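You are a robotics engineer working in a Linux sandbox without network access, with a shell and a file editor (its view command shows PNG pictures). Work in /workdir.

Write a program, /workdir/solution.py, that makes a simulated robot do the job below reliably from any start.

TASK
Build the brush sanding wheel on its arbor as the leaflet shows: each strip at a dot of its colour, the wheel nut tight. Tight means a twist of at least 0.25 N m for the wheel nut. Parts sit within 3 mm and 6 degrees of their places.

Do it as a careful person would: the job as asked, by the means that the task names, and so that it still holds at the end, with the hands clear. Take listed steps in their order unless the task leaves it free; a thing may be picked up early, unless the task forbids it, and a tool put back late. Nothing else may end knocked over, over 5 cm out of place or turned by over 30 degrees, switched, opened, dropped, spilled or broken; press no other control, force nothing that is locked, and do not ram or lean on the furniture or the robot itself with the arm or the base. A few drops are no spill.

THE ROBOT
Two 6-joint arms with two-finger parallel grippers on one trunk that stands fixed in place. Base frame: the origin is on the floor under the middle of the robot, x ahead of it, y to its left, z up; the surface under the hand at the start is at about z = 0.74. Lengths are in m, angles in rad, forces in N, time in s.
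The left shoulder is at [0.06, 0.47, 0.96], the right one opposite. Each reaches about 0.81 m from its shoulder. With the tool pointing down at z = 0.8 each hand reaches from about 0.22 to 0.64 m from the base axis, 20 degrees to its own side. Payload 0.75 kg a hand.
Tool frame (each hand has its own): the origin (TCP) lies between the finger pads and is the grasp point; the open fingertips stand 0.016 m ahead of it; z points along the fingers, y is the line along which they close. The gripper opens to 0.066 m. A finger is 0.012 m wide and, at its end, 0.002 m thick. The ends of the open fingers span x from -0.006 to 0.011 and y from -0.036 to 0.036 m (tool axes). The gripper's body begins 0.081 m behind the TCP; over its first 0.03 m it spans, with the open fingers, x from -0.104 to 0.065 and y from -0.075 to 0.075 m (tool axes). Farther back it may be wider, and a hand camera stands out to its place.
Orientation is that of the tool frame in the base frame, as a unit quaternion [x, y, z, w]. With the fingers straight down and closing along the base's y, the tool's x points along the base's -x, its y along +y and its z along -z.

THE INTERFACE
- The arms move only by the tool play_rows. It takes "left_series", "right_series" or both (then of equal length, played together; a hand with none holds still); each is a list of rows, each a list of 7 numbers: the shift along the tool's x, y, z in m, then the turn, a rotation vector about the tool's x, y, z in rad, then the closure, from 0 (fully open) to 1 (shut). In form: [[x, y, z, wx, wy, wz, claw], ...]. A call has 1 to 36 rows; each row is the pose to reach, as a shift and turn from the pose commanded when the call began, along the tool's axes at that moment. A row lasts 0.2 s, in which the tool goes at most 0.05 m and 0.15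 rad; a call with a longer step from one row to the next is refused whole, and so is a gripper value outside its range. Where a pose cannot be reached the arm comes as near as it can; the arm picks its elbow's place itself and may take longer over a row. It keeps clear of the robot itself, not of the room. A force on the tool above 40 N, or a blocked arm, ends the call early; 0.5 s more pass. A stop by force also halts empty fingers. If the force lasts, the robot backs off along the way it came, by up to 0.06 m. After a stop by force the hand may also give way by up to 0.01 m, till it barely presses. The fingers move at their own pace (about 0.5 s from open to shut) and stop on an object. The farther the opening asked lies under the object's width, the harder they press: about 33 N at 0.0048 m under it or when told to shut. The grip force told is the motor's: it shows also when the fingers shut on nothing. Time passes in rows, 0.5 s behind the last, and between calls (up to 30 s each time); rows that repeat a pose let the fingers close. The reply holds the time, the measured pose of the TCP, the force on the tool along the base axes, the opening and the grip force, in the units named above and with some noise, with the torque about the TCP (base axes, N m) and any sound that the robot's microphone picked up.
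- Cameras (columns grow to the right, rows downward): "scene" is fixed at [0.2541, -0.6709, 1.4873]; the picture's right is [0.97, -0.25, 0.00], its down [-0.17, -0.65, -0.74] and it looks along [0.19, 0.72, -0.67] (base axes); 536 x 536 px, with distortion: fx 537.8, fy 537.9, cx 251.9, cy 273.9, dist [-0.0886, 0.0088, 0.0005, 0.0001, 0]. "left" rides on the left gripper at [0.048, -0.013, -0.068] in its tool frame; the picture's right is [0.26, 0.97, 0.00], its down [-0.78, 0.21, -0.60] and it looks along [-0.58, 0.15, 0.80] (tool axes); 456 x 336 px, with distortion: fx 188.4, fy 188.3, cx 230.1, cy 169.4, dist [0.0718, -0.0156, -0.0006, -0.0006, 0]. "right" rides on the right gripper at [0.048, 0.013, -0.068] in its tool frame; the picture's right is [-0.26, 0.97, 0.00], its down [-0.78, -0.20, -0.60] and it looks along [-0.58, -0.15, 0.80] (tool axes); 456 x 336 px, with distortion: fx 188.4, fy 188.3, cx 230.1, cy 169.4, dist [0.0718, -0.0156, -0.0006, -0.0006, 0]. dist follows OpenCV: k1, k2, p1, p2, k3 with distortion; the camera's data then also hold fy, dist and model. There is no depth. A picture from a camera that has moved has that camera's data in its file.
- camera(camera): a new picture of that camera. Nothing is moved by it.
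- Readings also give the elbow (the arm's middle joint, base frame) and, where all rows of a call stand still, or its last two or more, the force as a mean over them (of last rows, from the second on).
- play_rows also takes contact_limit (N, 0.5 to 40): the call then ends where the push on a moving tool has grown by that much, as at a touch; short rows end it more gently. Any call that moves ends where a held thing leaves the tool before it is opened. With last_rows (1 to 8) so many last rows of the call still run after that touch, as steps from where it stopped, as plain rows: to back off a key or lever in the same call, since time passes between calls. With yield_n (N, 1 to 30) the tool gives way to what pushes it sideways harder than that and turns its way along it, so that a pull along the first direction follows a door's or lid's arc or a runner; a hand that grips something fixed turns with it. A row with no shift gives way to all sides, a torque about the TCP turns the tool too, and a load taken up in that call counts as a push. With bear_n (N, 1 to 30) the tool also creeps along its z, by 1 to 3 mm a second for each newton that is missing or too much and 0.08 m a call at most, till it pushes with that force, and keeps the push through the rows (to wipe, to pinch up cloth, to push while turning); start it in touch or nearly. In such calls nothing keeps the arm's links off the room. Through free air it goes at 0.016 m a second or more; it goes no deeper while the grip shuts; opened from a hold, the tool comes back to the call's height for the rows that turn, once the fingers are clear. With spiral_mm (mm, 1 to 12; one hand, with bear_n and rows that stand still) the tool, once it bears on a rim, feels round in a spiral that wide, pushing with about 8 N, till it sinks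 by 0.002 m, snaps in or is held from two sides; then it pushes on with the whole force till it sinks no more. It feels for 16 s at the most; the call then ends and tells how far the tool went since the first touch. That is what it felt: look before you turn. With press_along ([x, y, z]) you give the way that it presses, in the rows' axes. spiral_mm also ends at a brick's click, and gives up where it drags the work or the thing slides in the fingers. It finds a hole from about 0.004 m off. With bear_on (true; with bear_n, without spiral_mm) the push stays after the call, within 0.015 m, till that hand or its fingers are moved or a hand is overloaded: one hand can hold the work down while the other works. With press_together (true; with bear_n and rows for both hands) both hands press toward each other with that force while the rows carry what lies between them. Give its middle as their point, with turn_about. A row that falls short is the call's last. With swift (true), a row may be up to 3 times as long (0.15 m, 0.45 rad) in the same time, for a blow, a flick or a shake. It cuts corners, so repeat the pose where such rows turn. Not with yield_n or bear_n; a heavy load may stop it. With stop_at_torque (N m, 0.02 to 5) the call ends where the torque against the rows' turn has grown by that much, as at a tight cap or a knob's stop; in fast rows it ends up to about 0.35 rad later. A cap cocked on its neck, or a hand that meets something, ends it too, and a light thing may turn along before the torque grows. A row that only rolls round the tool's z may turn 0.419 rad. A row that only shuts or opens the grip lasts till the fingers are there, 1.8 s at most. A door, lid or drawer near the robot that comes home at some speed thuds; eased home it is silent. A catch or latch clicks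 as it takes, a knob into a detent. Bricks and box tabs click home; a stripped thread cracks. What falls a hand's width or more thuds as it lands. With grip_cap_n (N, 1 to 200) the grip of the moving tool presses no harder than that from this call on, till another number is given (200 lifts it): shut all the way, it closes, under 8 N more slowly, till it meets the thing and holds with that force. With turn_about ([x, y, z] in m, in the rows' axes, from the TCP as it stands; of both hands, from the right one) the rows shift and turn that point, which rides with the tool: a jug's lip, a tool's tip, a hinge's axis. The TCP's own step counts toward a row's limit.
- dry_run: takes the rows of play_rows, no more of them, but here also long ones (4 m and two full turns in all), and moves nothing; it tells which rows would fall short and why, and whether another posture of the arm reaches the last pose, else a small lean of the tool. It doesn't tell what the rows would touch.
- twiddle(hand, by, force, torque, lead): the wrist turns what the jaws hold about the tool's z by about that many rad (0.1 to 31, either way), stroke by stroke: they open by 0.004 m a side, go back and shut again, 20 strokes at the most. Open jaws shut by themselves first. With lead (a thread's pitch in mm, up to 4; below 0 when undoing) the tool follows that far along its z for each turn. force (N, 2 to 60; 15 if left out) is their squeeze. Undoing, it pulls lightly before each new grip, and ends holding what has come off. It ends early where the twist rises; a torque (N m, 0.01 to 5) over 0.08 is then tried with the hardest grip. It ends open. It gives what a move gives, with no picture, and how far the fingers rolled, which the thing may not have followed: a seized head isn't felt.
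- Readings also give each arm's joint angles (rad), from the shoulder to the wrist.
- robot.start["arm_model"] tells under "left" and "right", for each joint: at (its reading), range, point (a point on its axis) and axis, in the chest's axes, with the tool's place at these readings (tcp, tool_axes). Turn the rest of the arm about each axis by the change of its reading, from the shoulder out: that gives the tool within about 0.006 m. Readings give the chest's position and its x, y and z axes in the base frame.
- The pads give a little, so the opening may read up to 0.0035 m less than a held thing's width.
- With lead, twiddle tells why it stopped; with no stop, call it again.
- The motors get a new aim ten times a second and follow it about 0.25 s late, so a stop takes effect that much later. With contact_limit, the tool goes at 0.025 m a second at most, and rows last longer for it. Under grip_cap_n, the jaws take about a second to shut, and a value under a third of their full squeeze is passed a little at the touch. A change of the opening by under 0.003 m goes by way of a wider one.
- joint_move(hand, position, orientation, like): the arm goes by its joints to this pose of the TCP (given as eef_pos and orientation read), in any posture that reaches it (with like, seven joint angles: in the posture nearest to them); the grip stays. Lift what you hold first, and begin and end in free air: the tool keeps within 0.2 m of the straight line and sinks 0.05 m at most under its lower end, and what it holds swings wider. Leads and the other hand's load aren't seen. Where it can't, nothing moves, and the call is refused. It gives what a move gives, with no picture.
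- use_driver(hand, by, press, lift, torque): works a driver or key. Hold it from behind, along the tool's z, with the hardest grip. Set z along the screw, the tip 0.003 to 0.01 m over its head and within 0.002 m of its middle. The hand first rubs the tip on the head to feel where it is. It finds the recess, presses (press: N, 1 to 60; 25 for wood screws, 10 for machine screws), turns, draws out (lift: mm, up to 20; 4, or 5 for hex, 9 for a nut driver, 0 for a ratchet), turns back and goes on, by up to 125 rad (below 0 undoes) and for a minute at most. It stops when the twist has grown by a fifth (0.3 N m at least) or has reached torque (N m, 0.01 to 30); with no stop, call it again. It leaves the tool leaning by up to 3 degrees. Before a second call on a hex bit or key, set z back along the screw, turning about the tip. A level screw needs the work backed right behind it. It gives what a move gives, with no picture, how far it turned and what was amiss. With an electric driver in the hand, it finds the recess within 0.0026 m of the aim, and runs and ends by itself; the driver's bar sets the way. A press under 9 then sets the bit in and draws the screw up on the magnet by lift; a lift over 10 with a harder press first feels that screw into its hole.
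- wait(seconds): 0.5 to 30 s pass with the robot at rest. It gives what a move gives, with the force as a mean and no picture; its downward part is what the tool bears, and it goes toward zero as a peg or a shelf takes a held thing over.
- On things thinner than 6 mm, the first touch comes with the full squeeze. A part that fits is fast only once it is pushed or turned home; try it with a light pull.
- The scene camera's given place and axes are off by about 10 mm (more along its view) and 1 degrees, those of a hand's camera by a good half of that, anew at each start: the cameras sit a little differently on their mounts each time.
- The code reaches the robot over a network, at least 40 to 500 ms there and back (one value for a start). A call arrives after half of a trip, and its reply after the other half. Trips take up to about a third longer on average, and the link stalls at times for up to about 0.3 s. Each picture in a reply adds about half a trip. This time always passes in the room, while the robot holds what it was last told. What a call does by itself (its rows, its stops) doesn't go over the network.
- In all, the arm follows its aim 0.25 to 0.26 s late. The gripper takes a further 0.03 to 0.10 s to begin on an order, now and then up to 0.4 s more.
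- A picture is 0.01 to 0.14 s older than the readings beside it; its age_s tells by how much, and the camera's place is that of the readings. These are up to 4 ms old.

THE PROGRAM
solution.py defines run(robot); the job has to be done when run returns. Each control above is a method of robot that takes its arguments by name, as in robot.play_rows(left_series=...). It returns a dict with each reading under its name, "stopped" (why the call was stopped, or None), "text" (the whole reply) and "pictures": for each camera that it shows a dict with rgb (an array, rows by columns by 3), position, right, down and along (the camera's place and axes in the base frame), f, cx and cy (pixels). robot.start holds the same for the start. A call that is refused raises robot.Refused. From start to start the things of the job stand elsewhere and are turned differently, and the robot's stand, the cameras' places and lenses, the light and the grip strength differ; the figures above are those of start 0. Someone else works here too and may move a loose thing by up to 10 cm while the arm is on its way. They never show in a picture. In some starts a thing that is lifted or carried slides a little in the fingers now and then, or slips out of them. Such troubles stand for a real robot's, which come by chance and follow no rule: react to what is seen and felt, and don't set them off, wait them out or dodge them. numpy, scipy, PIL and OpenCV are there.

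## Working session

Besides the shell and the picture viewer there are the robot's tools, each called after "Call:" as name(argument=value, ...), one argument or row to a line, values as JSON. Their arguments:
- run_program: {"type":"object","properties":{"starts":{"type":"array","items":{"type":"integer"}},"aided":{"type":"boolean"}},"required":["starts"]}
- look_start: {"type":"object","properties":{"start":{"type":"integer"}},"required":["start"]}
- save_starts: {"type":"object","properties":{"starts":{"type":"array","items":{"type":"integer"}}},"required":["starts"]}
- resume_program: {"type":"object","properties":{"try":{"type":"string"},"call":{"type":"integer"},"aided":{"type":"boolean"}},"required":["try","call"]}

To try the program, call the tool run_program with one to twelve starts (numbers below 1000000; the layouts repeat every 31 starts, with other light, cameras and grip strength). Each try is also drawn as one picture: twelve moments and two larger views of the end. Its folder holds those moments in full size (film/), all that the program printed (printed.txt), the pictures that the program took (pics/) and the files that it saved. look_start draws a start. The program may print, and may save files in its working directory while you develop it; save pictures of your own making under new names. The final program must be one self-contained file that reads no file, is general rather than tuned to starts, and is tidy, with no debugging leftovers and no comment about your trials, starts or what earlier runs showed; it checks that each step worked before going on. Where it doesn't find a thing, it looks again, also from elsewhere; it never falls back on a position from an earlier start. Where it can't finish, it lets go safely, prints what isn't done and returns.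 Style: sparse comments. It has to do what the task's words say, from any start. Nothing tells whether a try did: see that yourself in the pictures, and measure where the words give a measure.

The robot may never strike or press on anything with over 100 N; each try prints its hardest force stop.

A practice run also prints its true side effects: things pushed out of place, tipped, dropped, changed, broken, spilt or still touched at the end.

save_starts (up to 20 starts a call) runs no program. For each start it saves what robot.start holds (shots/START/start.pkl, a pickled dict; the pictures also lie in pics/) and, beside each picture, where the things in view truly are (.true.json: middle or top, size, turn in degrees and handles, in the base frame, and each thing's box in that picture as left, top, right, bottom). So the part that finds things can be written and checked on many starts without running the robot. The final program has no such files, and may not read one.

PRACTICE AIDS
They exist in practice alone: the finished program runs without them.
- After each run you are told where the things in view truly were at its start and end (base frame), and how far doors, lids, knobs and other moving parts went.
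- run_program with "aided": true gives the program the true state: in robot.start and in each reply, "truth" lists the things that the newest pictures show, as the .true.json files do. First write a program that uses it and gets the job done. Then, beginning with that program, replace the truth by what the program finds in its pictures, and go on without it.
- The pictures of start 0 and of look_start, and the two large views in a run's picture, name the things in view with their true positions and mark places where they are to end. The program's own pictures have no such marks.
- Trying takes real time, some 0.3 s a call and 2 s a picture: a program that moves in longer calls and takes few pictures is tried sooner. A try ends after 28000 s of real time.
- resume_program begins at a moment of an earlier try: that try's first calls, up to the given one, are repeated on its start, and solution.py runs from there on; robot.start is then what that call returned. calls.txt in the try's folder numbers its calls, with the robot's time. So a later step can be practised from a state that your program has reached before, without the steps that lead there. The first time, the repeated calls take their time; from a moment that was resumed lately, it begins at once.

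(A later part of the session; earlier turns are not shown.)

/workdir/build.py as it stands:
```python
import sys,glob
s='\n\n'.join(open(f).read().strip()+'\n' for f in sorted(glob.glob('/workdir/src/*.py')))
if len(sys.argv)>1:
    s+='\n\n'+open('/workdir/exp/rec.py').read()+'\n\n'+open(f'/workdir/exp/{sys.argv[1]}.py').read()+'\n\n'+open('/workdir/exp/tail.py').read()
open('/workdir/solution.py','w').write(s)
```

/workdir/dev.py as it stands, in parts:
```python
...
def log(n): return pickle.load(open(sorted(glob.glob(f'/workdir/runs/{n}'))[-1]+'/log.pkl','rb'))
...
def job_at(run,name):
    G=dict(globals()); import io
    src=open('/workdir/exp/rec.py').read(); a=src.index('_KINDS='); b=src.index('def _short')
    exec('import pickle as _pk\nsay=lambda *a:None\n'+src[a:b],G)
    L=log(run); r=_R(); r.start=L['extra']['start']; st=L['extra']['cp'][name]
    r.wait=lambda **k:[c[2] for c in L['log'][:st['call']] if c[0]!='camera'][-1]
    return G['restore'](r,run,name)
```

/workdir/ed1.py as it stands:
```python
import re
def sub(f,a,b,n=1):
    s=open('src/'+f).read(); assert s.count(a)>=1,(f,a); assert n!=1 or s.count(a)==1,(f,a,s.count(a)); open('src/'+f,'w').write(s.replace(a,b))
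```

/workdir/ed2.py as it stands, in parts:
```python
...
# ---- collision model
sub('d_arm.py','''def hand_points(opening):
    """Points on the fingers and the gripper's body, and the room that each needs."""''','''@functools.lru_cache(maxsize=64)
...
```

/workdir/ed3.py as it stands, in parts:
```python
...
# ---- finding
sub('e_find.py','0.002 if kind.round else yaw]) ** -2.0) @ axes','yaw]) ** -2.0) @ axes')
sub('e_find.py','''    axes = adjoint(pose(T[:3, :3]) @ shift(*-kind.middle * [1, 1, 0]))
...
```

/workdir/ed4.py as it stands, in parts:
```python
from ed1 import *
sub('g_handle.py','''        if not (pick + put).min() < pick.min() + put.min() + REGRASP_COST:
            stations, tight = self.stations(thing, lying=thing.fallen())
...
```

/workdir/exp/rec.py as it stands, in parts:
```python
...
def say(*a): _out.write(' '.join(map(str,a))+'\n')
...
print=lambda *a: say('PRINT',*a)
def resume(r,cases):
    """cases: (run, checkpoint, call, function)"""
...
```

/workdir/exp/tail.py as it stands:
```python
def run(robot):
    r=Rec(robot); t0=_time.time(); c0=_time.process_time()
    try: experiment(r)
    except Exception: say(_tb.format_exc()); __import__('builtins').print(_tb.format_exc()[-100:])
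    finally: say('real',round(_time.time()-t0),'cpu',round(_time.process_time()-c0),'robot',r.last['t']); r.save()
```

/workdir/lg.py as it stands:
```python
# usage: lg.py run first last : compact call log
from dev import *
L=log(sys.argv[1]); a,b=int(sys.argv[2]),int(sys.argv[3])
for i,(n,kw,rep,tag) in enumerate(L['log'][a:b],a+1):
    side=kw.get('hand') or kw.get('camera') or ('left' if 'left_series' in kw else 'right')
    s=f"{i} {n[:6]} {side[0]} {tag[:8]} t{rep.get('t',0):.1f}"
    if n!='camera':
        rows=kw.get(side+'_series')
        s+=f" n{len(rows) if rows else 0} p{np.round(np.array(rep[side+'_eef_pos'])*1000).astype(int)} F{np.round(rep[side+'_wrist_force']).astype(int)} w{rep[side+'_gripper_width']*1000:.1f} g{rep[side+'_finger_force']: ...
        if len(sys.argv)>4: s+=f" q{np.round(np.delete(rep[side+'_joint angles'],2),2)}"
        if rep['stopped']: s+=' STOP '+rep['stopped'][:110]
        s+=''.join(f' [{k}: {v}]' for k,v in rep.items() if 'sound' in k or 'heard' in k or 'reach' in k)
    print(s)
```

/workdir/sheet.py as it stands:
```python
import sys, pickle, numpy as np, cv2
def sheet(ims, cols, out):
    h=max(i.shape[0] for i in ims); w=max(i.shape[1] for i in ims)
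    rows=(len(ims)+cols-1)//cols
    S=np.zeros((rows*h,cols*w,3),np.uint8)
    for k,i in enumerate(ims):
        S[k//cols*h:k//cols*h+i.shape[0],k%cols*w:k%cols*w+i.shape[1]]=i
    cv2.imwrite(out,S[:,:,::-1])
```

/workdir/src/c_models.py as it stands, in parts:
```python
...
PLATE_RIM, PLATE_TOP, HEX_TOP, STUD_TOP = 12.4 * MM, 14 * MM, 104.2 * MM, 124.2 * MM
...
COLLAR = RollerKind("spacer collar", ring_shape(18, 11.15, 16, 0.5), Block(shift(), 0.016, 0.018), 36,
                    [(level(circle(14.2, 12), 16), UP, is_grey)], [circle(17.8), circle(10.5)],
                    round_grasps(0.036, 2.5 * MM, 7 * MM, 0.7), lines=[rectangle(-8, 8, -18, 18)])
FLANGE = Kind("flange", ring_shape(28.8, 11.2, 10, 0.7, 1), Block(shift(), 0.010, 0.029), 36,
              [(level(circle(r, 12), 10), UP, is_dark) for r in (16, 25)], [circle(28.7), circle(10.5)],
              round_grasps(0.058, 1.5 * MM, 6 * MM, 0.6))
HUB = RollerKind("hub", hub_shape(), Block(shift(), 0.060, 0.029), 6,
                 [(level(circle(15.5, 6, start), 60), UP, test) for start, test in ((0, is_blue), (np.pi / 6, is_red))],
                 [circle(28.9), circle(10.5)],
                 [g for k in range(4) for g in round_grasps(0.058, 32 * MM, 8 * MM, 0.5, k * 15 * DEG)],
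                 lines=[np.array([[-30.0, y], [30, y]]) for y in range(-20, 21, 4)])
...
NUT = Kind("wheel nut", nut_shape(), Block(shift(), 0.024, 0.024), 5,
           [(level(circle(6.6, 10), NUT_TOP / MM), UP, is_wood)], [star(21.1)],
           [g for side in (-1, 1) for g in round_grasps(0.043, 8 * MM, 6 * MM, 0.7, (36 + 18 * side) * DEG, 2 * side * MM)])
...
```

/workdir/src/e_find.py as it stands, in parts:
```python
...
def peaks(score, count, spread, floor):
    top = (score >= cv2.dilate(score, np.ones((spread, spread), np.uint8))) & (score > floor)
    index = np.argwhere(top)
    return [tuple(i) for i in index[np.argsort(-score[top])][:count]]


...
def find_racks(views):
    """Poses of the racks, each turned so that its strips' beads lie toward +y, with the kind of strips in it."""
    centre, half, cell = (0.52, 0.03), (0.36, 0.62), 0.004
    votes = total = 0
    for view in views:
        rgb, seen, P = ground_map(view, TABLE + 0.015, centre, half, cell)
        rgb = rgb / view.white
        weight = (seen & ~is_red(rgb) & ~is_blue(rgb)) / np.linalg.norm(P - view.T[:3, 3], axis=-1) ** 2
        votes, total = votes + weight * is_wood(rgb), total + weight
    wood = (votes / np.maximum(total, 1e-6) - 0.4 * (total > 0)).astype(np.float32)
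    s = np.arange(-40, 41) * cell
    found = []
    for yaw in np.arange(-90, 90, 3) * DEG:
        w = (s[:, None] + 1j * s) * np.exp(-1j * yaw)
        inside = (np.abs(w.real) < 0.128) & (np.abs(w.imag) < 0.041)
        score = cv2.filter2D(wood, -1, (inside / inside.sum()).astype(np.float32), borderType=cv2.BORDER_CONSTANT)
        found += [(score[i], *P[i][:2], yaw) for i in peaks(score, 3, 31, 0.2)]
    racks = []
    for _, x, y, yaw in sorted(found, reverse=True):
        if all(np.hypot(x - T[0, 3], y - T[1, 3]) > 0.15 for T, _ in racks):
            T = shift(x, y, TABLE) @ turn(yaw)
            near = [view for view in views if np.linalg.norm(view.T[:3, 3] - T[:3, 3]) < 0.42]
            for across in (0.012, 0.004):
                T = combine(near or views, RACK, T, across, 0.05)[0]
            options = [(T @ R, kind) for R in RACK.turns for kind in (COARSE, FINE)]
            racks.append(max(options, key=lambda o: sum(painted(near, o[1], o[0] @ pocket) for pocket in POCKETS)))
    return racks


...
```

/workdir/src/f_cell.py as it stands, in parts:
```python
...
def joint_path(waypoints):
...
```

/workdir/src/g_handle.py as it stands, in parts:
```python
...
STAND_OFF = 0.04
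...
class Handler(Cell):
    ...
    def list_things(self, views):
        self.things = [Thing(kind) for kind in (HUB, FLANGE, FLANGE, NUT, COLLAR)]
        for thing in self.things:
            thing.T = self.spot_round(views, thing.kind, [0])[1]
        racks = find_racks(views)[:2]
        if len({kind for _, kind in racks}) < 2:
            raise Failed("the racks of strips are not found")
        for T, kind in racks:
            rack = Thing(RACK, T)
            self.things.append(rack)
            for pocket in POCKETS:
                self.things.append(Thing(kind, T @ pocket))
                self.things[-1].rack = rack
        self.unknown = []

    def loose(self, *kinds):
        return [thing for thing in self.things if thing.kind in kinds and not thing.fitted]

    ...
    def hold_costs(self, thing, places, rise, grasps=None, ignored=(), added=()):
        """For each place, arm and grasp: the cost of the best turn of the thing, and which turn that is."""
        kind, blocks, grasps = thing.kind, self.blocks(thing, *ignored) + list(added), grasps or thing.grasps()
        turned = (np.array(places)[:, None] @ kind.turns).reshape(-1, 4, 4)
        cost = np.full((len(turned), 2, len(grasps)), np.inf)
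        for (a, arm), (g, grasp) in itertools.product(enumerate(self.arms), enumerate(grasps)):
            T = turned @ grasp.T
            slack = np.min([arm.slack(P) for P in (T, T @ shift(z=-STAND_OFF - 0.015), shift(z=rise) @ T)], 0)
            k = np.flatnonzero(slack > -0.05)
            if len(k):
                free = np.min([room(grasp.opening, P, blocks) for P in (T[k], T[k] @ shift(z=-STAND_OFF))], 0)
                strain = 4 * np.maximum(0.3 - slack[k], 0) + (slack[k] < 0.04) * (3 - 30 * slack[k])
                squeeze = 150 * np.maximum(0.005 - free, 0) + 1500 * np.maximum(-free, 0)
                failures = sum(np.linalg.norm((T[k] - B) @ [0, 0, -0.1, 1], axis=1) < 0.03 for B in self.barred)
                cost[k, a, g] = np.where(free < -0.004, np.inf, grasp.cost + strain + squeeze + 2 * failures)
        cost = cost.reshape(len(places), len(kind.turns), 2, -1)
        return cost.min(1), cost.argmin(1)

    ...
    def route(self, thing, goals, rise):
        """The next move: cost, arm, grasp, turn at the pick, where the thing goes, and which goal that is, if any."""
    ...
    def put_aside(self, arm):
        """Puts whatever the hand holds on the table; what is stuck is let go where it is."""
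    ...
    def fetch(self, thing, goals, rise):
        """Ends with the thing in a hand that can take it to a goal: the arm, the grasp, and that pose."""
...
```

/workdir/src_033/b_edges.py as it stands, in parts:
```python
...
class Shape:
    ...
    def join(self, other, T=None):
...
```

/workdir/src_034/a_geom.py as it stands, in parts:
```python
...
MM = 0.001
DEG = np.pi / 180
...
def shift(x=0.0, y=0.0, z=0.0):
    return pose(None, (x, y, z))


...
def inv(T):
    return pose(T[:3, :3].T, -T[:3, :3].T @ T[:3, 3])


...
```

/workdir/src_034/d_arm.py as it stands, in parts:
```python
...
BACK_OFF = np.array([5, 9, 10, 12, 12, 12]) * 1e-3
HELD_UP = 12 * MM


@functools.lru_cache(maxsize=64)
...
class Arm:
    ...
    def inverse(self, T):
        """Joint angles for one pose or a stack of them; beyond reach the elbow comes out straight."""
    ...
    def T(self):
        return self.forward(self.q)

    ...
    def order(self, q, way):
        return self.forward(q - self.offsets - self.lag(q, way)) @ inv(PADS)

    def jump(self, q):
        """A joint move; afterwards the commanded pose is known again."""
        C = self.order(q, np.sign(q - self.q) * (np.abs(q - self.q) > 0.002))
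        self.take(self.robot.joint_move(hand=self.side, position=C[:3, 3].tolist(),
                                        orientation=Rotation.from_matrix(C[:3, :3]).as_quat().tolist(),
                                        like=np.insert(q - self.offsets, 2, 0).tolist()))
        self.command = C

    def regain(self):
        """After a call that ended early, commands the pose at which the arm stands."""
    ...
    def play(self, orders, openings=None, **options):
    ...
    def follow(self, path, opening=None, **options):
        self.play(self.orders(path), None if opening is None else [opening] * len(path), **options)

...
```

```bash
cd /workdir && grep -v "regain" runs/036_start1007/out.txt | tail -n +9 | cut -c1-200; python3 lg.py 036_start1007 8 56 q | cut -c1-130
```

```text
 miss [-0.1 -0.3 -0.5]
q0 [ 63.5  91.1 103.8 -12.5  61.2  20.8] q1 [83.1 89.6 67.9 -3.4 96.2  6.2]
q2 0.68 slow 1 ['ok 10', 'ok 28']
q2 0.68 slow 1 ['ok 30', 'STOP n6 in row 3  q2=0.77 F[-6.2 -6.4 -3.9]']
q2 0.68 slow 2 ['ok 29', 'STOP n12 in row 4  q2=0.74 F[ 3.7  4.3 -2.2]']
q2 0.68 slow 4 ['ok 29', 'ok 31']
q2 0.62 slow 1 ['ok 32', 'STOP n7 in row 3  q2=0.74 F[-0.3  0.  -3.1]']
q2 0.62 slow 1 ['ok 32', 'STOP n7 in row 3  q2=0.70 F[6.9 7.3 0.6]']
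q2 0.62 slow 2 ['ok 10', 'STOP n14 in row 4  q2=0.68 F[-6.  -5.9 -3.9]']
q2 0.62 slow 4 ['ok 33', 'ok 31']
q2 0.56 slow 1 ['ok 32', 'STOP n7 in row 3  q2=0.67 F[-9.1 -9.4 -4.8]']
q2 0.56 slow 1 ['ok 32', 'STOP n7 in row 3  q2=0.65 F[ 4.6  3.7 -1. ]']
q2 0.56 slow 2 ['ok 18', 'STOP n14 in row 4  q2=0.67 F[15.  15.6  1.2]']
q2 0.56 slow 4 ['ok 4', 'STOP n28 in row 4  q2=0.59 F[-6.8 -7.7 -3. ]']
q2 0.50 slow 1 ['ok 10', 'ok 31']
q2 0.50 slow 1 ['ok 33', 'STOP n7 in row 3  q2=0.61 F[10.9 12.   1.3]']
q2 0.50 slow 2 ['ok 4', 'STOP n14 in row 4  q2=0.59 F[-14.8 -16.8  -7.2]']
q2 0.50 slow 4 ['ok 29', 'STOP n28 in row 4  q2=0.56 F[-11.2 -11.9  -7. ]']
>put_aside right @228 t491
 >lift_out right @228 t491
  = True
 >set_down right [370.0 -120.0 740.0 120] 0.066 @229 t493
  ! Stopped the right arm stopped in row 4 (right hand): the force on the tool passed its limit at 40 N (the readings are from after the stop); the commanded pose is now the measured one
 ! Stopped the right arm stopped in row 4 (right hand): the force on the tool passed its limit at 40 N (the readings are from after the stop); the commanded pose is now the measured one
Traceback (most recent call last):
  File "solution.py", line 2208, in run
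    try: experiment(r)
         ~~~~~~~~~~^^^
  File "solution.py", line 2203, in experiment
    resume(r,[('035_start1007','f2',0,shuttle)])
    ~~~~~~^^^^^^^^^^^^^^^^^^^^^^^^^^^^^^^^^^^^^^
  File "solution.py", line 2183, in resume
    say('case',run,cp,call); checkpoint(job,'resumed'); f(job)
                                                        ~^^^^^
  File "solution.py", line 2201, in shuttle
    job.put_aside(arm)
    ~~~~~~~~~~~~~^^^^^
  File "solution.py", line 2110, in g
    res=f(self,*a,**k)
  File "solution.py", line 1685, in put_aside
    self.set_down(arm, stations[n] @ thing.kind.turns[best_turn[n]], grasp.opening, look=False)
    ~~~~~~~~~~~~~^^^^^^^^^^^^^^^^^^^^^^^^^^^^^^^^^^^^^^^^^^^^^^^^^^^^^^^^^^^^^^^^^^^^^^^^^^^^^^
  File "solution.py", line 2110, in g
    res=f(self,*a,**k)
  File "solution.py", line 1652, in set_down
    self.carry(arm, shift(z=0.022) @ T)
    ~~~~~~~~~~^^^^^^^^^^^^^^^^^^^^^^^^^
  File "solution.py", line 1647, in carry
    self.travel(arm, shift(z=0.012) @ goal)
    ~~~~~~~~~~~^^^^^^^^^^^^^^^^^^^^^^^^^^^^
  File "solution.py", line 1325, in travel
    arm.follow(best[1], opening)
    ~~~~~~~~~~^^^^^^^^^^^^^^^^^^
  File "solution.py", line 796, in follow
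    self.play(self.orders(path), None if opening is None else [opening] * len(path), **options)
    ~~~~~~~~~^^^^^^^^^^^^^^^^^^^^^^^^^^^^^^^^^^^^^^^^^^^^^^^^^^^^^^^^^^^^^^^^^^^^^^^^^^^^^^^^^^
  File "solution.py", line 780, in play
    raise Stopped(f"the {self.side} arm {why}")
<run_path>.Stopped: the right arm stopped in row 4 (right hand): the force on the tool passed its limit at 40 N (the readings are from after the stop); the commanded pose is now the measured one

real 118 cpu 2 robot 495.5
9 play_r r  t421.0 n6 p[528  32 925] F[  0   2 -10] w57.6 g33 q[ 0.84  0.91  0.68 -0.06  0.95  0.11]
10 play_r r  t423.3 n7 p[613 -78 980] F[23 16 -2] w57.6 g33 q[ 0.64  0.68  1.03 -0.15  0.61  0.25]
11 play_r r  t425.3 n6 p[520  36 929] F[-19 -22  -6] w57.6 g33 q[ 0.85  0.9   0.7  -0.06  0.95  0.11]
12 play_r r  t426.5 n6 p[530  24 917] F[-3 -2  1] w57.6 g34 q[ 0.83  0.88  0.77 -0.07  0.89  0.13] STOP stopped in row 3 (right ha
13 joint_ r regain t427.5 n0 p[530  24 917] F[-6 -6 -4] w57.6 g33 q[ 0.83  0.88  0.77 -0.07  0.89  0.13]
14 play_r r  t429.0 n4 p[524  33 926] F[-19 -21  -6] w57.6 g33 q[ 0.84  0.9   0.7  -0.06  0.94  0.11]
15 play_r r  t430.4 n12 p[534  20 917] F[-9 -9 -3] w57.6 g33 q[ 0.82  0.89  0.74 -0.07  0.91  0.13] STOP stopped in row 4 (right h
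16 joint_ r regain t431.4 n0 p[533  21 917] F[ 4  4 -2] w57.6 g33 q[ 0.82  0.89  0.74 -0.07  0.91  0.13]
17 play_r r  t432.9 n4 p[523  34 926] F[-18 -21  -5] w57.6 g33 q[ 0.84  0.9   0.7  -0.07  0.94  0.11]
18 play_r r  t438.5 n24 p[611 -75 979] F[24 19 -3] w57.6 g33 q[ 0.65  0.68  1.03 -0.16  0.61  0.25]
19 play_r r  t440.6 n7 p[527  43 954] F[-21 -24  -8] w57.6 g33 q[ 0.85  0.89  0.65 -0.06  0.93  0.11]
20 play_r r  t441.9 n7 p[543  23 930] F[-15 -13  -7] w57.6 g33 q[ 0.81  0.88  0.74 -0.07  0.87  0.13] STOP stopped in row 3 (right
21 joint_ r regain t442.9 n0 p[543  22 930] F[ 0  0 -3] w57.6 g33 q[ 0.81  0.88  0.74 -0.08  0.87  0.13]
22 play_r r  t444.1 n2 p[529  43 953] F[-21 -23  -7] w57.6 g33 q[ 0.84  0.9   0.64 -0.06  0.95  0.11]
23 play_r r  t445.4 n7 p[540  26 928] F[-15 -15  -7] w57.6 g33 q[ 0.82  0.9   0.7  -0.08  0.9   0.13] STOP stopped in row 3 (right
24 joint_ r regain t446.5 n0 p[540  26 930] F[7 7 1] w57.6 g33 q[ 0.82  0.9   0.7  -0.08  0.9   0.13]
25 play_r r  t447.7 n2 p[530  42 955] F[-2 -3 -9] w57.6 g33 q[ 0.84  0.9   0.63 -0.06  0.95  0.1 ]
26 play_r r  t449.2 n14 p[545  24 948] F[-22 -21  -7] w57.6 g33 q[ 0.81  0.88  0.68 -0.08  0.92  0.13] STOP stopped in row 4 (righ
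27 joint_ r regain t450.1 n0 p[545  24 948] F[-6 -6 -4] w57.6 g33 q[ 0.81  0.88  0.68 -0.07  0.92  0.12]
28 play_r r  t451.9 n4 p[530  42 953] F[-21 -24  -7] w57.6 g33 q[ 0.84  0.91  0.62 -0.07  0.95  0.11]
29 play_r r  t458.3 n28 p[611 -76 980] F[25 19 -2] w57.6 g33 q[ 0.65  0.68  1.03 -0.16  0.61  0.26]
30 play_r r  t460.5 n7 p[533  49 979] F[-21 -23  -8] w57.6 g33 q[ 0.85  0.9   0.58 -0.06  0.94  0.11]
31 play_r r  t461.8 n7 p[545  33 950] F[-14 -14  -7] w57.6 g33 q[ 0.82  0.89  0.67 -0.08  0.88  0.13] STOP stopped in row 3 (right
32 joint_ r regain t462.7 n0 p[544  33 950] F[-9 -9 -5] w57.6 g33 q[ 0.82  0.89  0.67 -0.08  0.89  0.13]
33 play_r r  t463.9 n2 p[534  50 979] F[-21 -23  -7] w57.6 g33 q[ 0.85  0.91  0.56 -0.07  0.95  0.11]
34 play_r r  t465.1 n7 p[548  31 951] F[-15 -16  -7] w57.6 g33 q[ 0.82  0.91  0.65 -0.08  0.9   0.13] STOP stopped in row 3 (right
35 joint_ r regain t466.1 n0 p[548  31 951] F[ 5  4 -1] w57.6 g33 q[ 0.82  0.91  0.64 -0.08  0.91  0.13]
36 play_r r  t467.8 n4 p[535  48 975] F[11 12 -7] w57.6 g34 q[ 0.84  0.9   0.58 -0.07  0.94  0.11]
37 play_r r  t469.2 n14 p[548  28 965] F[-20 -22  -7] w57.6 g33 q[ 0.81  0.88  0.66 -0.08  0.9   0.13] STOP stopped in row 4 (righ
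38 joint_ r regain t470.2 n0 p[548  28 959] F[15 16  1] w57.6 g33 q[ 0.82  0.88  0.67 -0.08  0.89  0.13]
39 play_r r  t472.6 n8 p[535  48 977] F[-3 -3 -1] w57.6 g33 q[ 0.84  0.91  0.56 -0.06  0.96  0.11]
40 play_r r  t474.2 n28 p[544  35 965] F[-21 -23  -7] w57.6 g33 q[ 0.82  0.91  0.59 -0.08  0.95  0.12] STOP stopped in row 4 (righ
41 joint_ r regain t475.1 n0 p[544  35 965] F[-7 -8 -3] w57.6 g33 q[ 0.82  0.91  0.59 -0.07  0.95  0.12]
42 play_r r  t476.2 n2 p[ 538   53 1004] F[  1   2 -10] w57.6 g33 q[ 0.85  0.9   0.51 -0.07  0.95  0.11]
43 play_r r  t478.6 n8 p[613 -78 979] F[24 19 -3] w57.6 g33 q[ 0.64  0.68  1.03 -0.16  0.61  0.25]
44 play_r r  t481.0 n7 p[ 538   54 1004] F[-20 -23 -10] w57.6 g33 q[ 0.85  0.9   0.52 -0.06  0.94  0.11]
45 play_r r  t482.2 n7 p[552  36 973] F[-16 -16  -6] w57.6 g34 q[ 0.82  0.9   0.61 -0.08  0.9   0.13] STOP stopped in row 3 (right
46 joint_ r regain t483.2 n0 p[552  36 972] F[11 12  1] w57.6 g33 q[ 0.82  0.9   0.61 -0.08  0.9   0.13]
47 play_r r  t484.8 n4 p[ 540   52 1006] F[ 3  3 -1] w57.6 g33 q[ 0.84  0.9   0.52 -0.06  0.95  0.11]
48 play_r r  t486.2 n14 p[550  38 984] F[-16 -18  -9] w57.6 g33 q[ 0.82  0.89  0.59 -0.07  0.91  0.13] STOP stopped in row 4 (righ
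49 joint_ r regain t487.2 n0 p[549  38 983] F[-15 -17  -7] w57.6 g33 q[ 0.82  0.89  0.59 -0.08  0.92  0.13]
50 play_r r  t488.7 n4 p[ 540   52 1002] F[-18 -20  -9] w57.6 g33 q[ 0.84  0.91  0.52 -0.06  0.94  0.11]
51 play_r r  t490.2 n28 p[549  42 986] F[10 11  3] w57.6 g32 q[ 0.82  0.9   0.56 -0.07  0.92  0.12] STOP stopped in row 4 (right h
52 joint_ r regain t491.2 n0 p[548  42 986] F[-11 -12  -7] w57.6 g33 q[ 0.83  0.9   0.56 -0.07  0.92  0.12]
53 play_r r lift_out t492.9 n5 p[547  42 998] F[-20 -22  -8] w57.6 g33 q[ 0.83  0.94  0.45 -0.06  1.01  0.11]
54 play_r r set_down t494.5 n23 p[546  40 993] F[-18 -20  -8] w57.6 g33 q[ 0.83  0.94  0.46 -0.07  1.02  0.12] STOP stopped in row
55 joint_ r regain t495.5 n0 p[546  40 991] F[12 13  2] w57.6 g33 q[ 0.83  0.94  0.46 -0.07  1.02  0.12]
```

```bash
cd /workdir && cat > exp/e10.py <<'E'
def shuttle(job):
    hub=job.loose(HUB)[0]; seat=job.plate@shift(z=job.stack)
    arm,grasp,seat=job.fetch(hub,[seat],STUD_TOP-job.stack+0.025)
    q0=arm.q; T1=shift(z=STUD_TOP-job.stack+0.02)@seat@inv(hub.held); q1=arm.inverse(T1); say('q0',q0*100,'q1',q1*100)
    q0=q0-[0,0.25,0,0,0,0]
    def go(*way): arm.follow(joint_path([arm.q,*way]))
    def plain(): go(q0)
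    def staged():
        go(arm.q-[0,0.2,0,0,0,0]); go(np.r_[arm.q[:2],0.95,arm.q[3:]]); go(q0)
    def lifted():
        go(arm.q-[0,0.14,0,0,0,0],q0)
    def joint(): arm.jump(q0); say('  jm',arm.reply['stopped'])
    def ramp():
        a=arm.q; n=10; way=np.sign(q0-a)
        arm.play([arm.order(a,way*k/4) for k in range(5)]+[arm.order(a+(q0-a)*(k/n)**1.5,way) for k in range(1,n+1)])
    def bare():
        a=arm.q; arm.play([arm.order(q,np.zeros(6)) for q in joint_path([a,q0])])
    def again():
        for n in range(6):
            try: return go(q0)
            except Stopped: say('  again %.2f'%arm.q[2])
    for less in (0.04,0.12,0.2):
      for f in (staged,lifted,joint,ramp,bare,again):
        q=q1-[0,0,less,0,0,0]
        for n in range(3):
            try: go(q); break
            except Stopped: say('  out stop')
        try: f(); res='ok %.0f'%np.linalg.norm(arm.reply['right_wrist_force'])
        except Stopped as s: res='STOP %s q2=%.2f'%(str(s)[22:31],arm.q[2])
        say('q2 %.2f'%q[2],f.__name__,res)
    job.put_aside(arm)
def experiment(r):
    resume(r,[('035_start1007','f2',0,shuttle)])
E
python3 build.py e10
```

```text
(no output)
```

Call:
resume_program(
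  try="035_start1007",
  call=176,
)

```text
start 1007: the program ran to its end; ended at 604 s after 152 calls; force stops 63, the hardest at 40 N; side effects: none; picture: runs/037_start1007/film.png
truly, at the start (base frame, m): spacer collar middle [0.439, -0.214, 0.748], turned -92.0 degrees; flange middle [0.408, 0.106, 0.745], turned 12.0 degrees; flange middle [0.546, 0.167, 0.745], turned -16.0 degrees; slotted hub middle [0.603, -0.086, 0.77], turned 74.0 degrees; coarse brush strip middle [0.42, 0.39, 0.778], turned -104.0 degrees; coarse brush strip middle [0.459, 0.381, 0.778], turned -104.0 degrees; coarse brush strip middle [0.498, 0.371, 0.778], turned -104.0 degrees; coarse brush strip middle [0.537, 0.362, 0.778], turned -104.0 degrees; coarse brush strip middle [0.576, 0.352, 0.778], turned -104.0 degrees; coarse brush strip middle [0.615, 0.343, 0.778], turned -104.0 degrees; fine brush strip middle [0.551, -0.259, 0.778], turned -103.0 degrees; fine brush strip middle [0.59, -0.268, 0.778], turned -103.0 degrees; fine brush strip middle [0.629, -0.277, 0.778], turned -103.0 degrees; fine brush strip middle [0.668, -0.287, 0.778], turned -103.0 degrees; fine brush strip middle [0.707, -0.296, 0.778], turned -103.0 degrees; fine brush strip middle [0.746, -0.305, 0.778], turned -103.0 degrees
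truly, at the end (base frame, m): spacer collar middle [0.525, 0.032, 0.762], turned 7.0 degrees; flange middle [0.408, 0.106, 0.745], turned 12.0 degrees; flange middle [0.525, 0.032, 0.775], turned -15.0 degrees; slotted hub middle [0.37, -0.116, 0.77], turned 31.0 degrees; coarse brush strip middle [0.42, 0.39, 0.778], turned -104.0 degrees; coarse brush strip middle [0.459, 0.381, 0.778], turned -104.0 degrees; coarse brush strip middle [0.498, 0.371, 0.778], turned -104.0 degrees; coarse brush strip middle [0.537, 0.362, 0.778], turned -104.0 degrees; coarse brush strip middle [0.576, 0.352, 0.778], turned -104.0 degrees; coarse brush strip middle [0.615, 0.343, 0.778], turned -104.0 degrees; fine brush strip middle [0.551, -0.259, 0.778], turned -103.0 degrees; fine brush strip middle [0.59, -0.268, 0.778], turned -103.0 degrees; fine brush strip middle [0.629, -0.277, 0.778], turned -103.0 degrees; fine brush strip middle [0.668, -0.287, 0.778], turned -103.0 degrees; fine brush strip middle [0.707, -0.296, 0.778], turned -103.0 degrees; fine brush strip middle [0.746, -0.305, 0.778], turned -103.0 degrees
```

```bash
cd /workdir && grep -v "regain" runs/037_start1007/out.txt | tail -n +10 | cut -c1-150 | head -50
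```

```text
q0 [ 63.4  90.7 104.2 -11.7  60.5  19.9] q1 [83.1 89.3 68.8 -3.5 95.5  6.2]
q2 0.65 staged STOP in row 3  q2=0.66
q2 0.65 lifted STOP in row 3  q2=0.67
  jm stopped (right hand): the force on the tool passed its limit at 40 N (the readings are from after the stop); the commanded pose is now the measur
q2 0.65 joint ok 30
  out stop
  out stop
  out stop
q2 0.65 ramp STOP in row 9  q2=0.47
  out stop
  out stop
  out stop
q2 0.65 bare STOP in row 3  q2=0.63
  out stop
  out stop
  out stop
  again 0.72
  again 0.76
  again 0.80
  again 0.85
  again 0.89
  again 0.93
q2 0.65 again ok 16
  out stop
  out stop
  out stop
q2 0.57 staged STOP in row 3  q2=0.60
  out stop
  out stop
  out stop
q2 0.57 lifted STOP in row 3  q2=0.58
  out stop
  out stop
  out stop
  jm stopped (right hand): the force on the tool passed its limit at 40 N (the readings are from after the stop); the commanded pose is now the measur
q2 0.57 joint ok 25
  out stop
  out stop
  out stop
q2 0.57 ramp STOP in row 9  q2=0.50
  out stop
  out stop
  out stop
q2 0.57 bare STOP in row 4  q2=0.59
  out stop
  out stop
  out stop
  again 0.61
  again 0.69
  again 0.75
```

```bash
cd /workdir && python3 lg.py 037_start1007 7 60 q | cut -c1-130 | sed 's/play_r r //; s/w57.. g3. //; s/stopped in//; s/(right.*//' | grep -v regain; python3 - <<'E'
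from dev import *
L=log('037_start1007')
print([c[2]['text'] for c in L['log'] if c[2]['stopped']][0][:1500])
E
```

```text
8 pick t418.9 n6 p[600 -82 822] F[ 13   9 -12] q[ 0.65  0.91  1.04 -0.14  0.6   0.24]
9  t421.0 n6 p[522  45 940] F[  1   2 -10] q[ 0.85  0.91  0.65 -0.06  0.94  0.11]
10  t422.2 n3 p[524  40 939] F[-19 -22  -6] q[ 0.85  0.91  0.66 -0.06  0.95  0.11] STOP  row 3 
12  t424.2 n1 p[528  39 940] F[11 12 -7] q[ 0.84  0.91  0.66 -0.06  0.95  0.1 ]
13  t425.4 n9 p[527  38 942] F[ 9 11  1] q[ 0.84  0.9   0.67 -0.07  0.94  0.11] STOP  row 3 
15  t427.5 n1 p[527  39 944] F[ 2  3 -7] q[ 0.84  0.9   0.66 -0.06  0.94  0.11]
16 joint_ r  t428.7 n0 p[537  28 947] F[-21 -20  -7] q[ 0.82  0.86  0.73 -0.07  0.89  0.13] STOP stopped 
17  t430.2 n4 p[443 102 901] F[ -6 -10  -1] q[ 0.99  1.15  0.26 -0.02  1.24  0.06] [right hand out of reach, ap
19  t432.7 n7 p[468  82 868] F[-11 -15  -3] q[ 0.94  1.17  0.31 -0.03  1.2   0.08] STOP  row 4 
21  t435.2 n6 p[476  68 829] F[11 15 -3] q[ 0.93  1.18  0.43 -0.05  1.13  0.09] STOP  row 3 
23  t438.6 n15 p[477  67 830] F[5 6 1] q[ 0.93  1.15  0.47 -0.06  1.1   0.11] STOP  row 9 
25  t440.8 n5 p[476  66 830] F[-18 -24  -2] q[ 0.93  1.14  0.49 -0.06  1.09  0.11] STOP  row 3 
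27  t442.9 n5 p[475  65 829] F[-18 -24  -2] q[ 0.93  1.13  0.52 -0.06  1.07  0.1 ] STOP  row 3 
29  t445.1 n4 p[474  62 821] F[-16 -22  -2] q[ 0.92  1.13  0.55 -0.06  1.06  0.1 ] STOP  row 3 
31  t447.4 n10 p[474  60 819] F[-18 -23  -2] q[ 0.92  1.09  0.63 -0.06  1.    0.14] STOP  row 3 (righ
33  t449.6 n6 p[474  58 814] F[ -9 -12  -1] q[ 0.92  1.09  0.65 -0.06  0.98  0.13] STOP  row 3 
35  t451.9 n6 p[474  58 814] F[ -8 -10  -1] q[ 0.92  1.09  0.65 -0.06  0.98  0.14] STOP  row 3 
37  t454.2 n6 p[474  59 814] F[ -9 -10  -1] q[ 0.92  1.09  0.65 -0.06  0.98  0.13] STOP  row 3 
39  t456.4 n9 p[473  56 815] F[-18 -22  -1] q[ 0.92  1.05  0.72 -0.06  0.93  0.16] STOP  row 3 
41  t458.6 n8 p[471  53 808] F[-18 -22   0] q[ 0.92  1.04  0.77 -0.06  0.9   0.17] STOP  row 3 
43  t460.8 n8 p[471  51 807] F[-3 -2  0] q[ 0.92  1.03  0.8  -0.07  0.87  0.19] STOP  row 3 
45  t463.0 n7 p[470  49 807] F[-15 -18  -1] q[ 0.92  1.    0.86 -0.08  0.82  0.21] STOP  row 3 
47  t465.2 n7 p[470  48 805] F[ -9 -11  -2] q[ 0.92  0.99  0.89 -0.08  0.79  0.22] STOP  row 3 
49  t467.5 n7 p[469  46 805] F[ -8 -12   0] q[ 0.92  0.97  0.93 -0.08  0.76  0.23] STOP  row 3 
51  t470.8 n8 p[504  65 900] F[-4 -6 -1] q[ 0.89  0.97  0.65 -0.06  0.91  0.14] STOP  row 8 
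53  t473.4 n4 p[514  63 922] F[0 1 1] q[ 0.88  0.97  0.59 -0.06  0.94  0.12] STOP  row 4 
55  t475.7 n2 p[528  51 924] F[7 8 2] q[ 0.85  0.97  0.59 -0.06  0.95  0.1 ] STOP  row 2 
57  t477.9 n4 p[528  49 920] F[ 8 11  2] q[ 0.85  0.97  0.6  -0.06  0.94  0.1 ] STOP  row 3 
59  t480.4 n2 p[534  46 928] F[-11 -13  -3] q[ 0.84  0.97  0.58 -0.07  0.95  0.11] STOP  row 2 
t: 422.2
left_eef_pos: [0.3017, 0.518, 1.0029]
left_orientation: [0.003, 1.0, -0.018, 0.003]
left_wrist_force: [2.1, 0.4, 1.7]
left_torque: [0.04, 0.07, 0.0]
left_gripper_width: 0.066
left_finger_force: 0.1
left_joint angles: [-0.225, -0.351, 0.0, 2.121, 0.037, 1.375, -0.239]
left_elbow: [0.014, 0.4591, 1.262]
right_eef_pos: [0.5243, 0.0403, 0.9391]
right_orientation: [-0.352, 0.883, 0.115, 0.288]
right_wrist_force: [-18.9, -22.5, -6.3]
right_torque: [0.25, -0.28, 0.05]
right_gripper_width: 0.0576
right_finger_force: 32.8
right_joint angles: [0.848, 0.906, 0.0, 0.658, -0.063, 0.951, 0.108]
right_elbow: [0.2401, -0.2662, 1.0979]
right joints allow a turn about the tool's z of: [2.967, -3.142]
chest position: [0.0001, -0.0001, 0.9601]
chest axes: [[1.0, 0.0, 0.0], [0.0, 1.0, 0.0], [0.0, 0.0, 1.0]]
stops so far: 1, the hardest at 40 N
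stopped in row 3 (right hand): the force on the tool passed its limit at 40 N (the readings are from after the stop); the commanded pose is now the measured one
```

```bash
cd /workdir && python3 - <<'E'
from ed1 import sub
sub('d_arm.py','''        self.command = C

    def regain''','''        self.command = self.read if self.reply["stopped"] else C

    def regain''')
E
cat > exp/e10.py <<'E'
def shuttle(job):
    hub=job.loose(HUB)[0]; seat=job.plate@shift(z=job.stack)
    arm,grasp,seat=job.fetch(hub,[seat],STUD_TOP-job.stack+0.025)
    q0=arm.q; T1=shift(z=STUD_TOP-job.stack+0.03)@seat@inv(hub.held); q1=arm.inverse(T1); say('q0',q0*100,'q1',q1*100)
    q0=q0-[0,0.25,0,0,0,0]
    def go(*way): arm.follow(joint_path([arm.q,*way]))
    def ramp(m,n,p):
        a=arm.q; way=np.sign(q0-a)
        arm.play([arm.order(a,way*(2*k/m-1)) for k in range(1,m+1)]+[arm.order(a+(q0-a)*(k/n)**p,way) for k in range(1,n+1)])
    def bare(n,p):
        a=arm.q; arm.play([arm.order(a+(q0-a)*(k/n)**p,np.zeros(6)) for k in range(1,n+1)])
    for less in (0.04,0.12):
      for f,a in ((ramp,(4,8,1)),(ramp,(4,16,1)),(ramp,(4,12,2)),(ramp,(4,24,2)),(bare,(14,1)),(bare,(14,2)),(bare,(28,1)),(bare,(28,2))):
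        q=q1-[0,0,less,0,0,0]
        for n in range(3):
            try: go(q); break
            except Stopped: say('  out stop')
        try: f(*a); res='ok %.0f'%np.linalg.norm(arm.reply['right_wrist_force'])
        except Stopped as s: res='STOP %s q2=%.2f'%(str(s)[22:32],arm.q[2])
        say('q2 %.2f'%q[2],f.__name__,a,res)
    for n in range(6):
        try: bare(28,1); break
        except Stopped: say('  again %.2f'%arm.q[2])
    job.put_aside(arm)
def experiment(r):
    resume(r,[('035_start1007','f2',0,shuttle)])
E
python3 build.py e10
```

```text
(no output)
```

Call:
resume_program(
  try="035_start1007",
  call=176,
)

```text
start 1007: the program ran to its end; ended at 525 s after 63 calls; force stops 14, the hardest at 40 N; side effects: none; picture: runs/038_start1007/film.png
truly, at the start (base frame, m): spacer collar middle [0.439, -0.214, 0.748], turned -92.0 degrees; flange middle [0.408, 0.106, 0.745], turned 12.0 degrees; flange middle [0.546, 0.167, 0.745], turned -16.0 degrees; slotted hub middle [0.603, -0.086, 0.77], turned 74.0 degrees; coarse brush strip middle [0.42, 0.39, 0.778], turned -104.0 degrees; coarse brush strip middle [0.459, 0.381, 0.778], turned -104.0 degrees; coarse brush strip middle [0.498, 0.371, 0.778], turned -104.0 degrees; coarse brush strip middle [0.537, 0.362, 0.778], turned -104.0 degrees; coarse brush strip middle [0.576, 0.352, 0.778], turned -104.0 degrees; coarse brush strip middle [0.615, 0.343, 0.778], turned -104.0 degrees; fine brush strip middle [0.551, -0.259, 0.778], turned -103.0 degrees; fine brush strip middle [0.59, -0.268, 0.778], turned -103.0 degrees; fine brush strip middle [0.629, -0.277, 0.778], turned -103.0 degrees; fine brush strip middle [0.668, -0.287, 0.778], turned -103.0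 degrees; fine brush strip middle [0.707, -0.296, 0.778], turned -103.0 degrees; fine brush strip middle [0.746, -0.305, 0.778], turned -103.0 degrees
truly, at the end (base frame, m): spacer collar middle [0.525, 0.032, 0.762], turned 8.0 degrees; flange middle [0.408, 0.106, 0.745], turned 12.0 degrees; flange middle [0.525, 0.032, 0.775], turned -5.0 degrees; slotted hub middle [0.373, -0.12, 0.77], turned 30.0 degrees; coarse brush strip middle [0.42, 0.39, 0.778], turned -104.0 degrees; coarse brush strip middle [0.459, 0.381, 0.778], turned -104.0 degrees; coarse brush strip middle [0.498, 0.371, 0.778], turned -104.0 degrees; coarse brush strip middle [0.537, 0.362, 0.778], turned -104.0 degrees; coarse brush strip middle [0.576, 0.352, 0.778], turned -104.0 degrees; coarse brush strip middle [0.615, 0.343, 0.778], turned -104.0 degrees; fine brush strip middle [0.551, -0.259, 0.778], turned -103.0 degrees; fine brush strip middle [0.59, -0.268, 0.778], turned -103.0 degrees; fine brush strip middle [0.629, -0.277, 0.778], turned -103.0 degrees; fine brush strip middle [0.668, -0.287, 0.778], turned -103.0 degrees; fine brush strip middle [0.707, -0.296, 0.778], turned -103.0 degrees; fine brush strip middle [0.746, -0.305, 0.778], turned -103.0 degrees
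```

```bash
cd /workdir && grep -v "regain" runs/038_start1007/out.txt | tail -n +10 | cut -c1-150 | head -40
```

```text
q0 [ 63.5  90.9 104.4 -11.8  60.9  20.2] q1 [83.2 89.1 65.8 -3.8 98.3  6.7]
q2 0.62 ramp (4, 8, 1) STOP in row 7 ( q2=0.69
q2 0.62 ramp (4, 16, 1) STOP in row 8 ( q2=0.69
q2 0.62 ramp (4, 12, 2) STOP in row 10  q2=0.67
q2 0.62 ramp (4, 24, 2) STOP in row 12  q2=0.67
q2 0.62 bare (14, 1) STOP in row 4 ( q2=0.69
q2 0.62 bare (14, 2) STOP in row 7 ( q2=0.69
q2 0.62 bare (28, 1) ok 31
q2 0.62 bare (28, 2) ok 30
q2 0.54 ramp (4, 8, 1) STOP in row 7 ( q2=0.62
q2 0.54 ramp (4, 16, 1) STOP in row 8 ( q2=0.60
q2 0.54 ramp (4, 12, 2) STOP in row 9 ( q2=0.59
q2 0.54 ramp (4, 24, 2) STOP in row 12  q2=0.58
q2 0.54 bare (14, 1) STOP in row 4 ( q2=0.63
q2 0.54 bare (14, 2) STOP in row 7 ( q2=0.61
q2 0.54 bare (28, 1) STOP in row 5 ( q2=0.62
q2 0.54 bare (28, 2) STOP in row 13  q2=0.62
>put_aside right @231 t503
 >lift_out right @231 t503
  = True
 >set_down right [370.0 -120.0 740.0 120] 0.066 @232 t505
  miss [ 0.3  0.  -0.8]
real 108 cpu 1 robot 525.0
```

```bash
cd /workdir && python3 - <<'E'
from ed1 import sub
sub('e_find.py','peaks(score, 3, 31, 0.2)]','peaks(score, 3, 31, 0.08)]')
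sub('g_handle.py','(HUB, FLANGE, FLANGE, NUT, COLLAR)]','(HUB, NUT, FLANGE, FLANGE, COLLAR)]')
sub('d_arm.py','''HELD_UP = 12 * MM
''','''HELD_UP = 12 * MM
STRETCHED = 0.9
''')
sub('g_handle.py','''            slack = np.min([arm.slack(P) for P in (T, T @ shift(z=-STAND_OFF - 0.015), shift(z=rise) @ T)], 0)
''','''            lifted = shift(z=rise) @ T
            slack = np.min([arm.slack(P) for P in (T, T @ shift(z=-STAND_OFF - 0.015), lifted)], 0)
''')
sub('g_handle.py','''                squeeze = 150''','''                strain += 12 * (kind is HUB) * np.maximum(STRETCHED - arm.inverse(lifted[k])[:, 2], 0)
                squeeze = 150''')
E
cat > m47.py <<'E'
from dev import *
seen=set()
for d in sorted(glob.glob('runs/02[01]_*')+glob.glob('runs/03[35]_*'))[::-1]:
    lay=int(d.split('start')[1])%31
    if lay in seen: continue
    try: job=job_at(d[5:],'f2')
    except Exception as e: continue
    seen.add(lay)
    hub=job.loose(HUB)[0]; seat=job.plate@shift(z=job.stack); rise=STUD_TOP-job.stack+0.025; out=[]
    for _ in range(3):
        c,arm,g,turned,target,n=job.route(hub,[seat],rise)
        out.append('%s%d c%.1f q2 %.2f %.2f'%(arm.side[0],np.arccos(-g.T[2,2])/DEG+.5,c,arm.inverse(shift(z=0.04)@hub.T@turned@g.T)[2],arm.inverse(shift(z=rise if n is not None else 0.04)@target@g.T)[2]))
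        if n is not None: break
        hub.T=target
    print(lay,' -> '.join(out))
E
python3 m47.py
```

```text
18 l30 c0.1 q2 1.58 0.93
16 l30 c0.4 q2 1.05 0.95
15 r45 c1.5 q2 1.18 0.96
9 l30 c0.3 q2 1.26 0.89
8 l30 c0.0 q2 1.91 0.96
14 l35 c0.2 q2 1.70 1.03
13 r40 c3.2 q2 1.00 1.25 -> l30 c0.0 q2 1.27 1.05
12 l30 c0.1 q2 1.25 0.94
10 l30 c0.0 q2 1.46 0.97
7 r45 c1.7 q2 1.12 0.98
6 l30 c0.1 q2 1.72 0.94
25 l30 c0.1 q2 1.27 0.94
23 l45 c1.7 q2 0.94 0.97
11 l30 c0.1 q2 1.45 0.95
5 l30 c0.1 q2 1.67 0.96
4 l40 c1.1 q2 0.97 1.10
30 l30 c0.3 q2 1.09 1.01
3 l30 c0.0 q2 1.68 0.99
28 l35 c0.2 q2 1.48 1.01
24 l35 c0.3 q2 1.28 1.01
2 r45 c1.0 q2 1.55 0.96
1 r45 c1.3 q2 1.42 0.98
0 l30 c0.1 q2 1.31 0.93
29 l30 c0.1 q2 1.33 0.94
27 l35 c0.5 q2 1.11 1.05
26 l30 c0.1 q2 1.30 0.95
22 l30 c0.1 q2 1.24 0.93
21 l30 c0.6 q2 0.97 1.17
20 l30 c0.0 q2 2.11 1.13
19 l30 c0.1 q2 1.24 0.97
```

```bash
cd /workdir && for d in runs/034_start10*; do echo $d $(grep joint_move $d/calls.txt | tail -n +3 | awk '{print $1}' | tr '\n' ' ') / $(wc -l < $d/calls.txt); done; n=$(grep joint_move runs/034_start1000/calls.txt | tail -1 | awk '{print $1}'); sed -n "$((n-14)),$((n+8))p" runs/034_start1000/calls.txt | tr '\n' ';'; cat runs/034_start1000/printed.txt
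```

```text
runs/034_start1000 717 723 729 735 / 740
runs/034_start1001 689 695 / 700
runs/034_start1002 610 616 / 621
runs/034_start1003 603 609 / 614
runs/034_start1004 507 640 646 / 651
runs/034_start1005 658 664 / 669
runs/034_start1006 596 602 / 607
runs/034_start1007 182 185 188 191 802 808 814 820 826 832 / 837
runs/034_start1008 954 960 / 965
runs/034_start1009 685 691 / 696
runs/034_start1010 709 715 / 720
runs/034_start1011 681 687 / 692
721 1909.5 s play_rows;722 1914.1 s play_rows;723 1915.0 s joint_move;724 1916.5 s play_rows;725 1919.0 s play_rows;726 1919.1 s camera;727 1920.6 s play_rows;728 1923.3 s play_rows;729 1924.1 s joint_move;730 1925.3 s play_rows;731 1927.2 s play_rows;732 1927.3 s camera;733 1928.8 s play_rows;734 1931.7 s play_rows;735 1932.5 s joint_move;736 1933.7 s play_rows;737 1935.1 s play_rows;738 1935.2 s camera;739 1937.0 s play_rows;740 1943.8 s play_rows;The wheel is built and its nut is tight.
```

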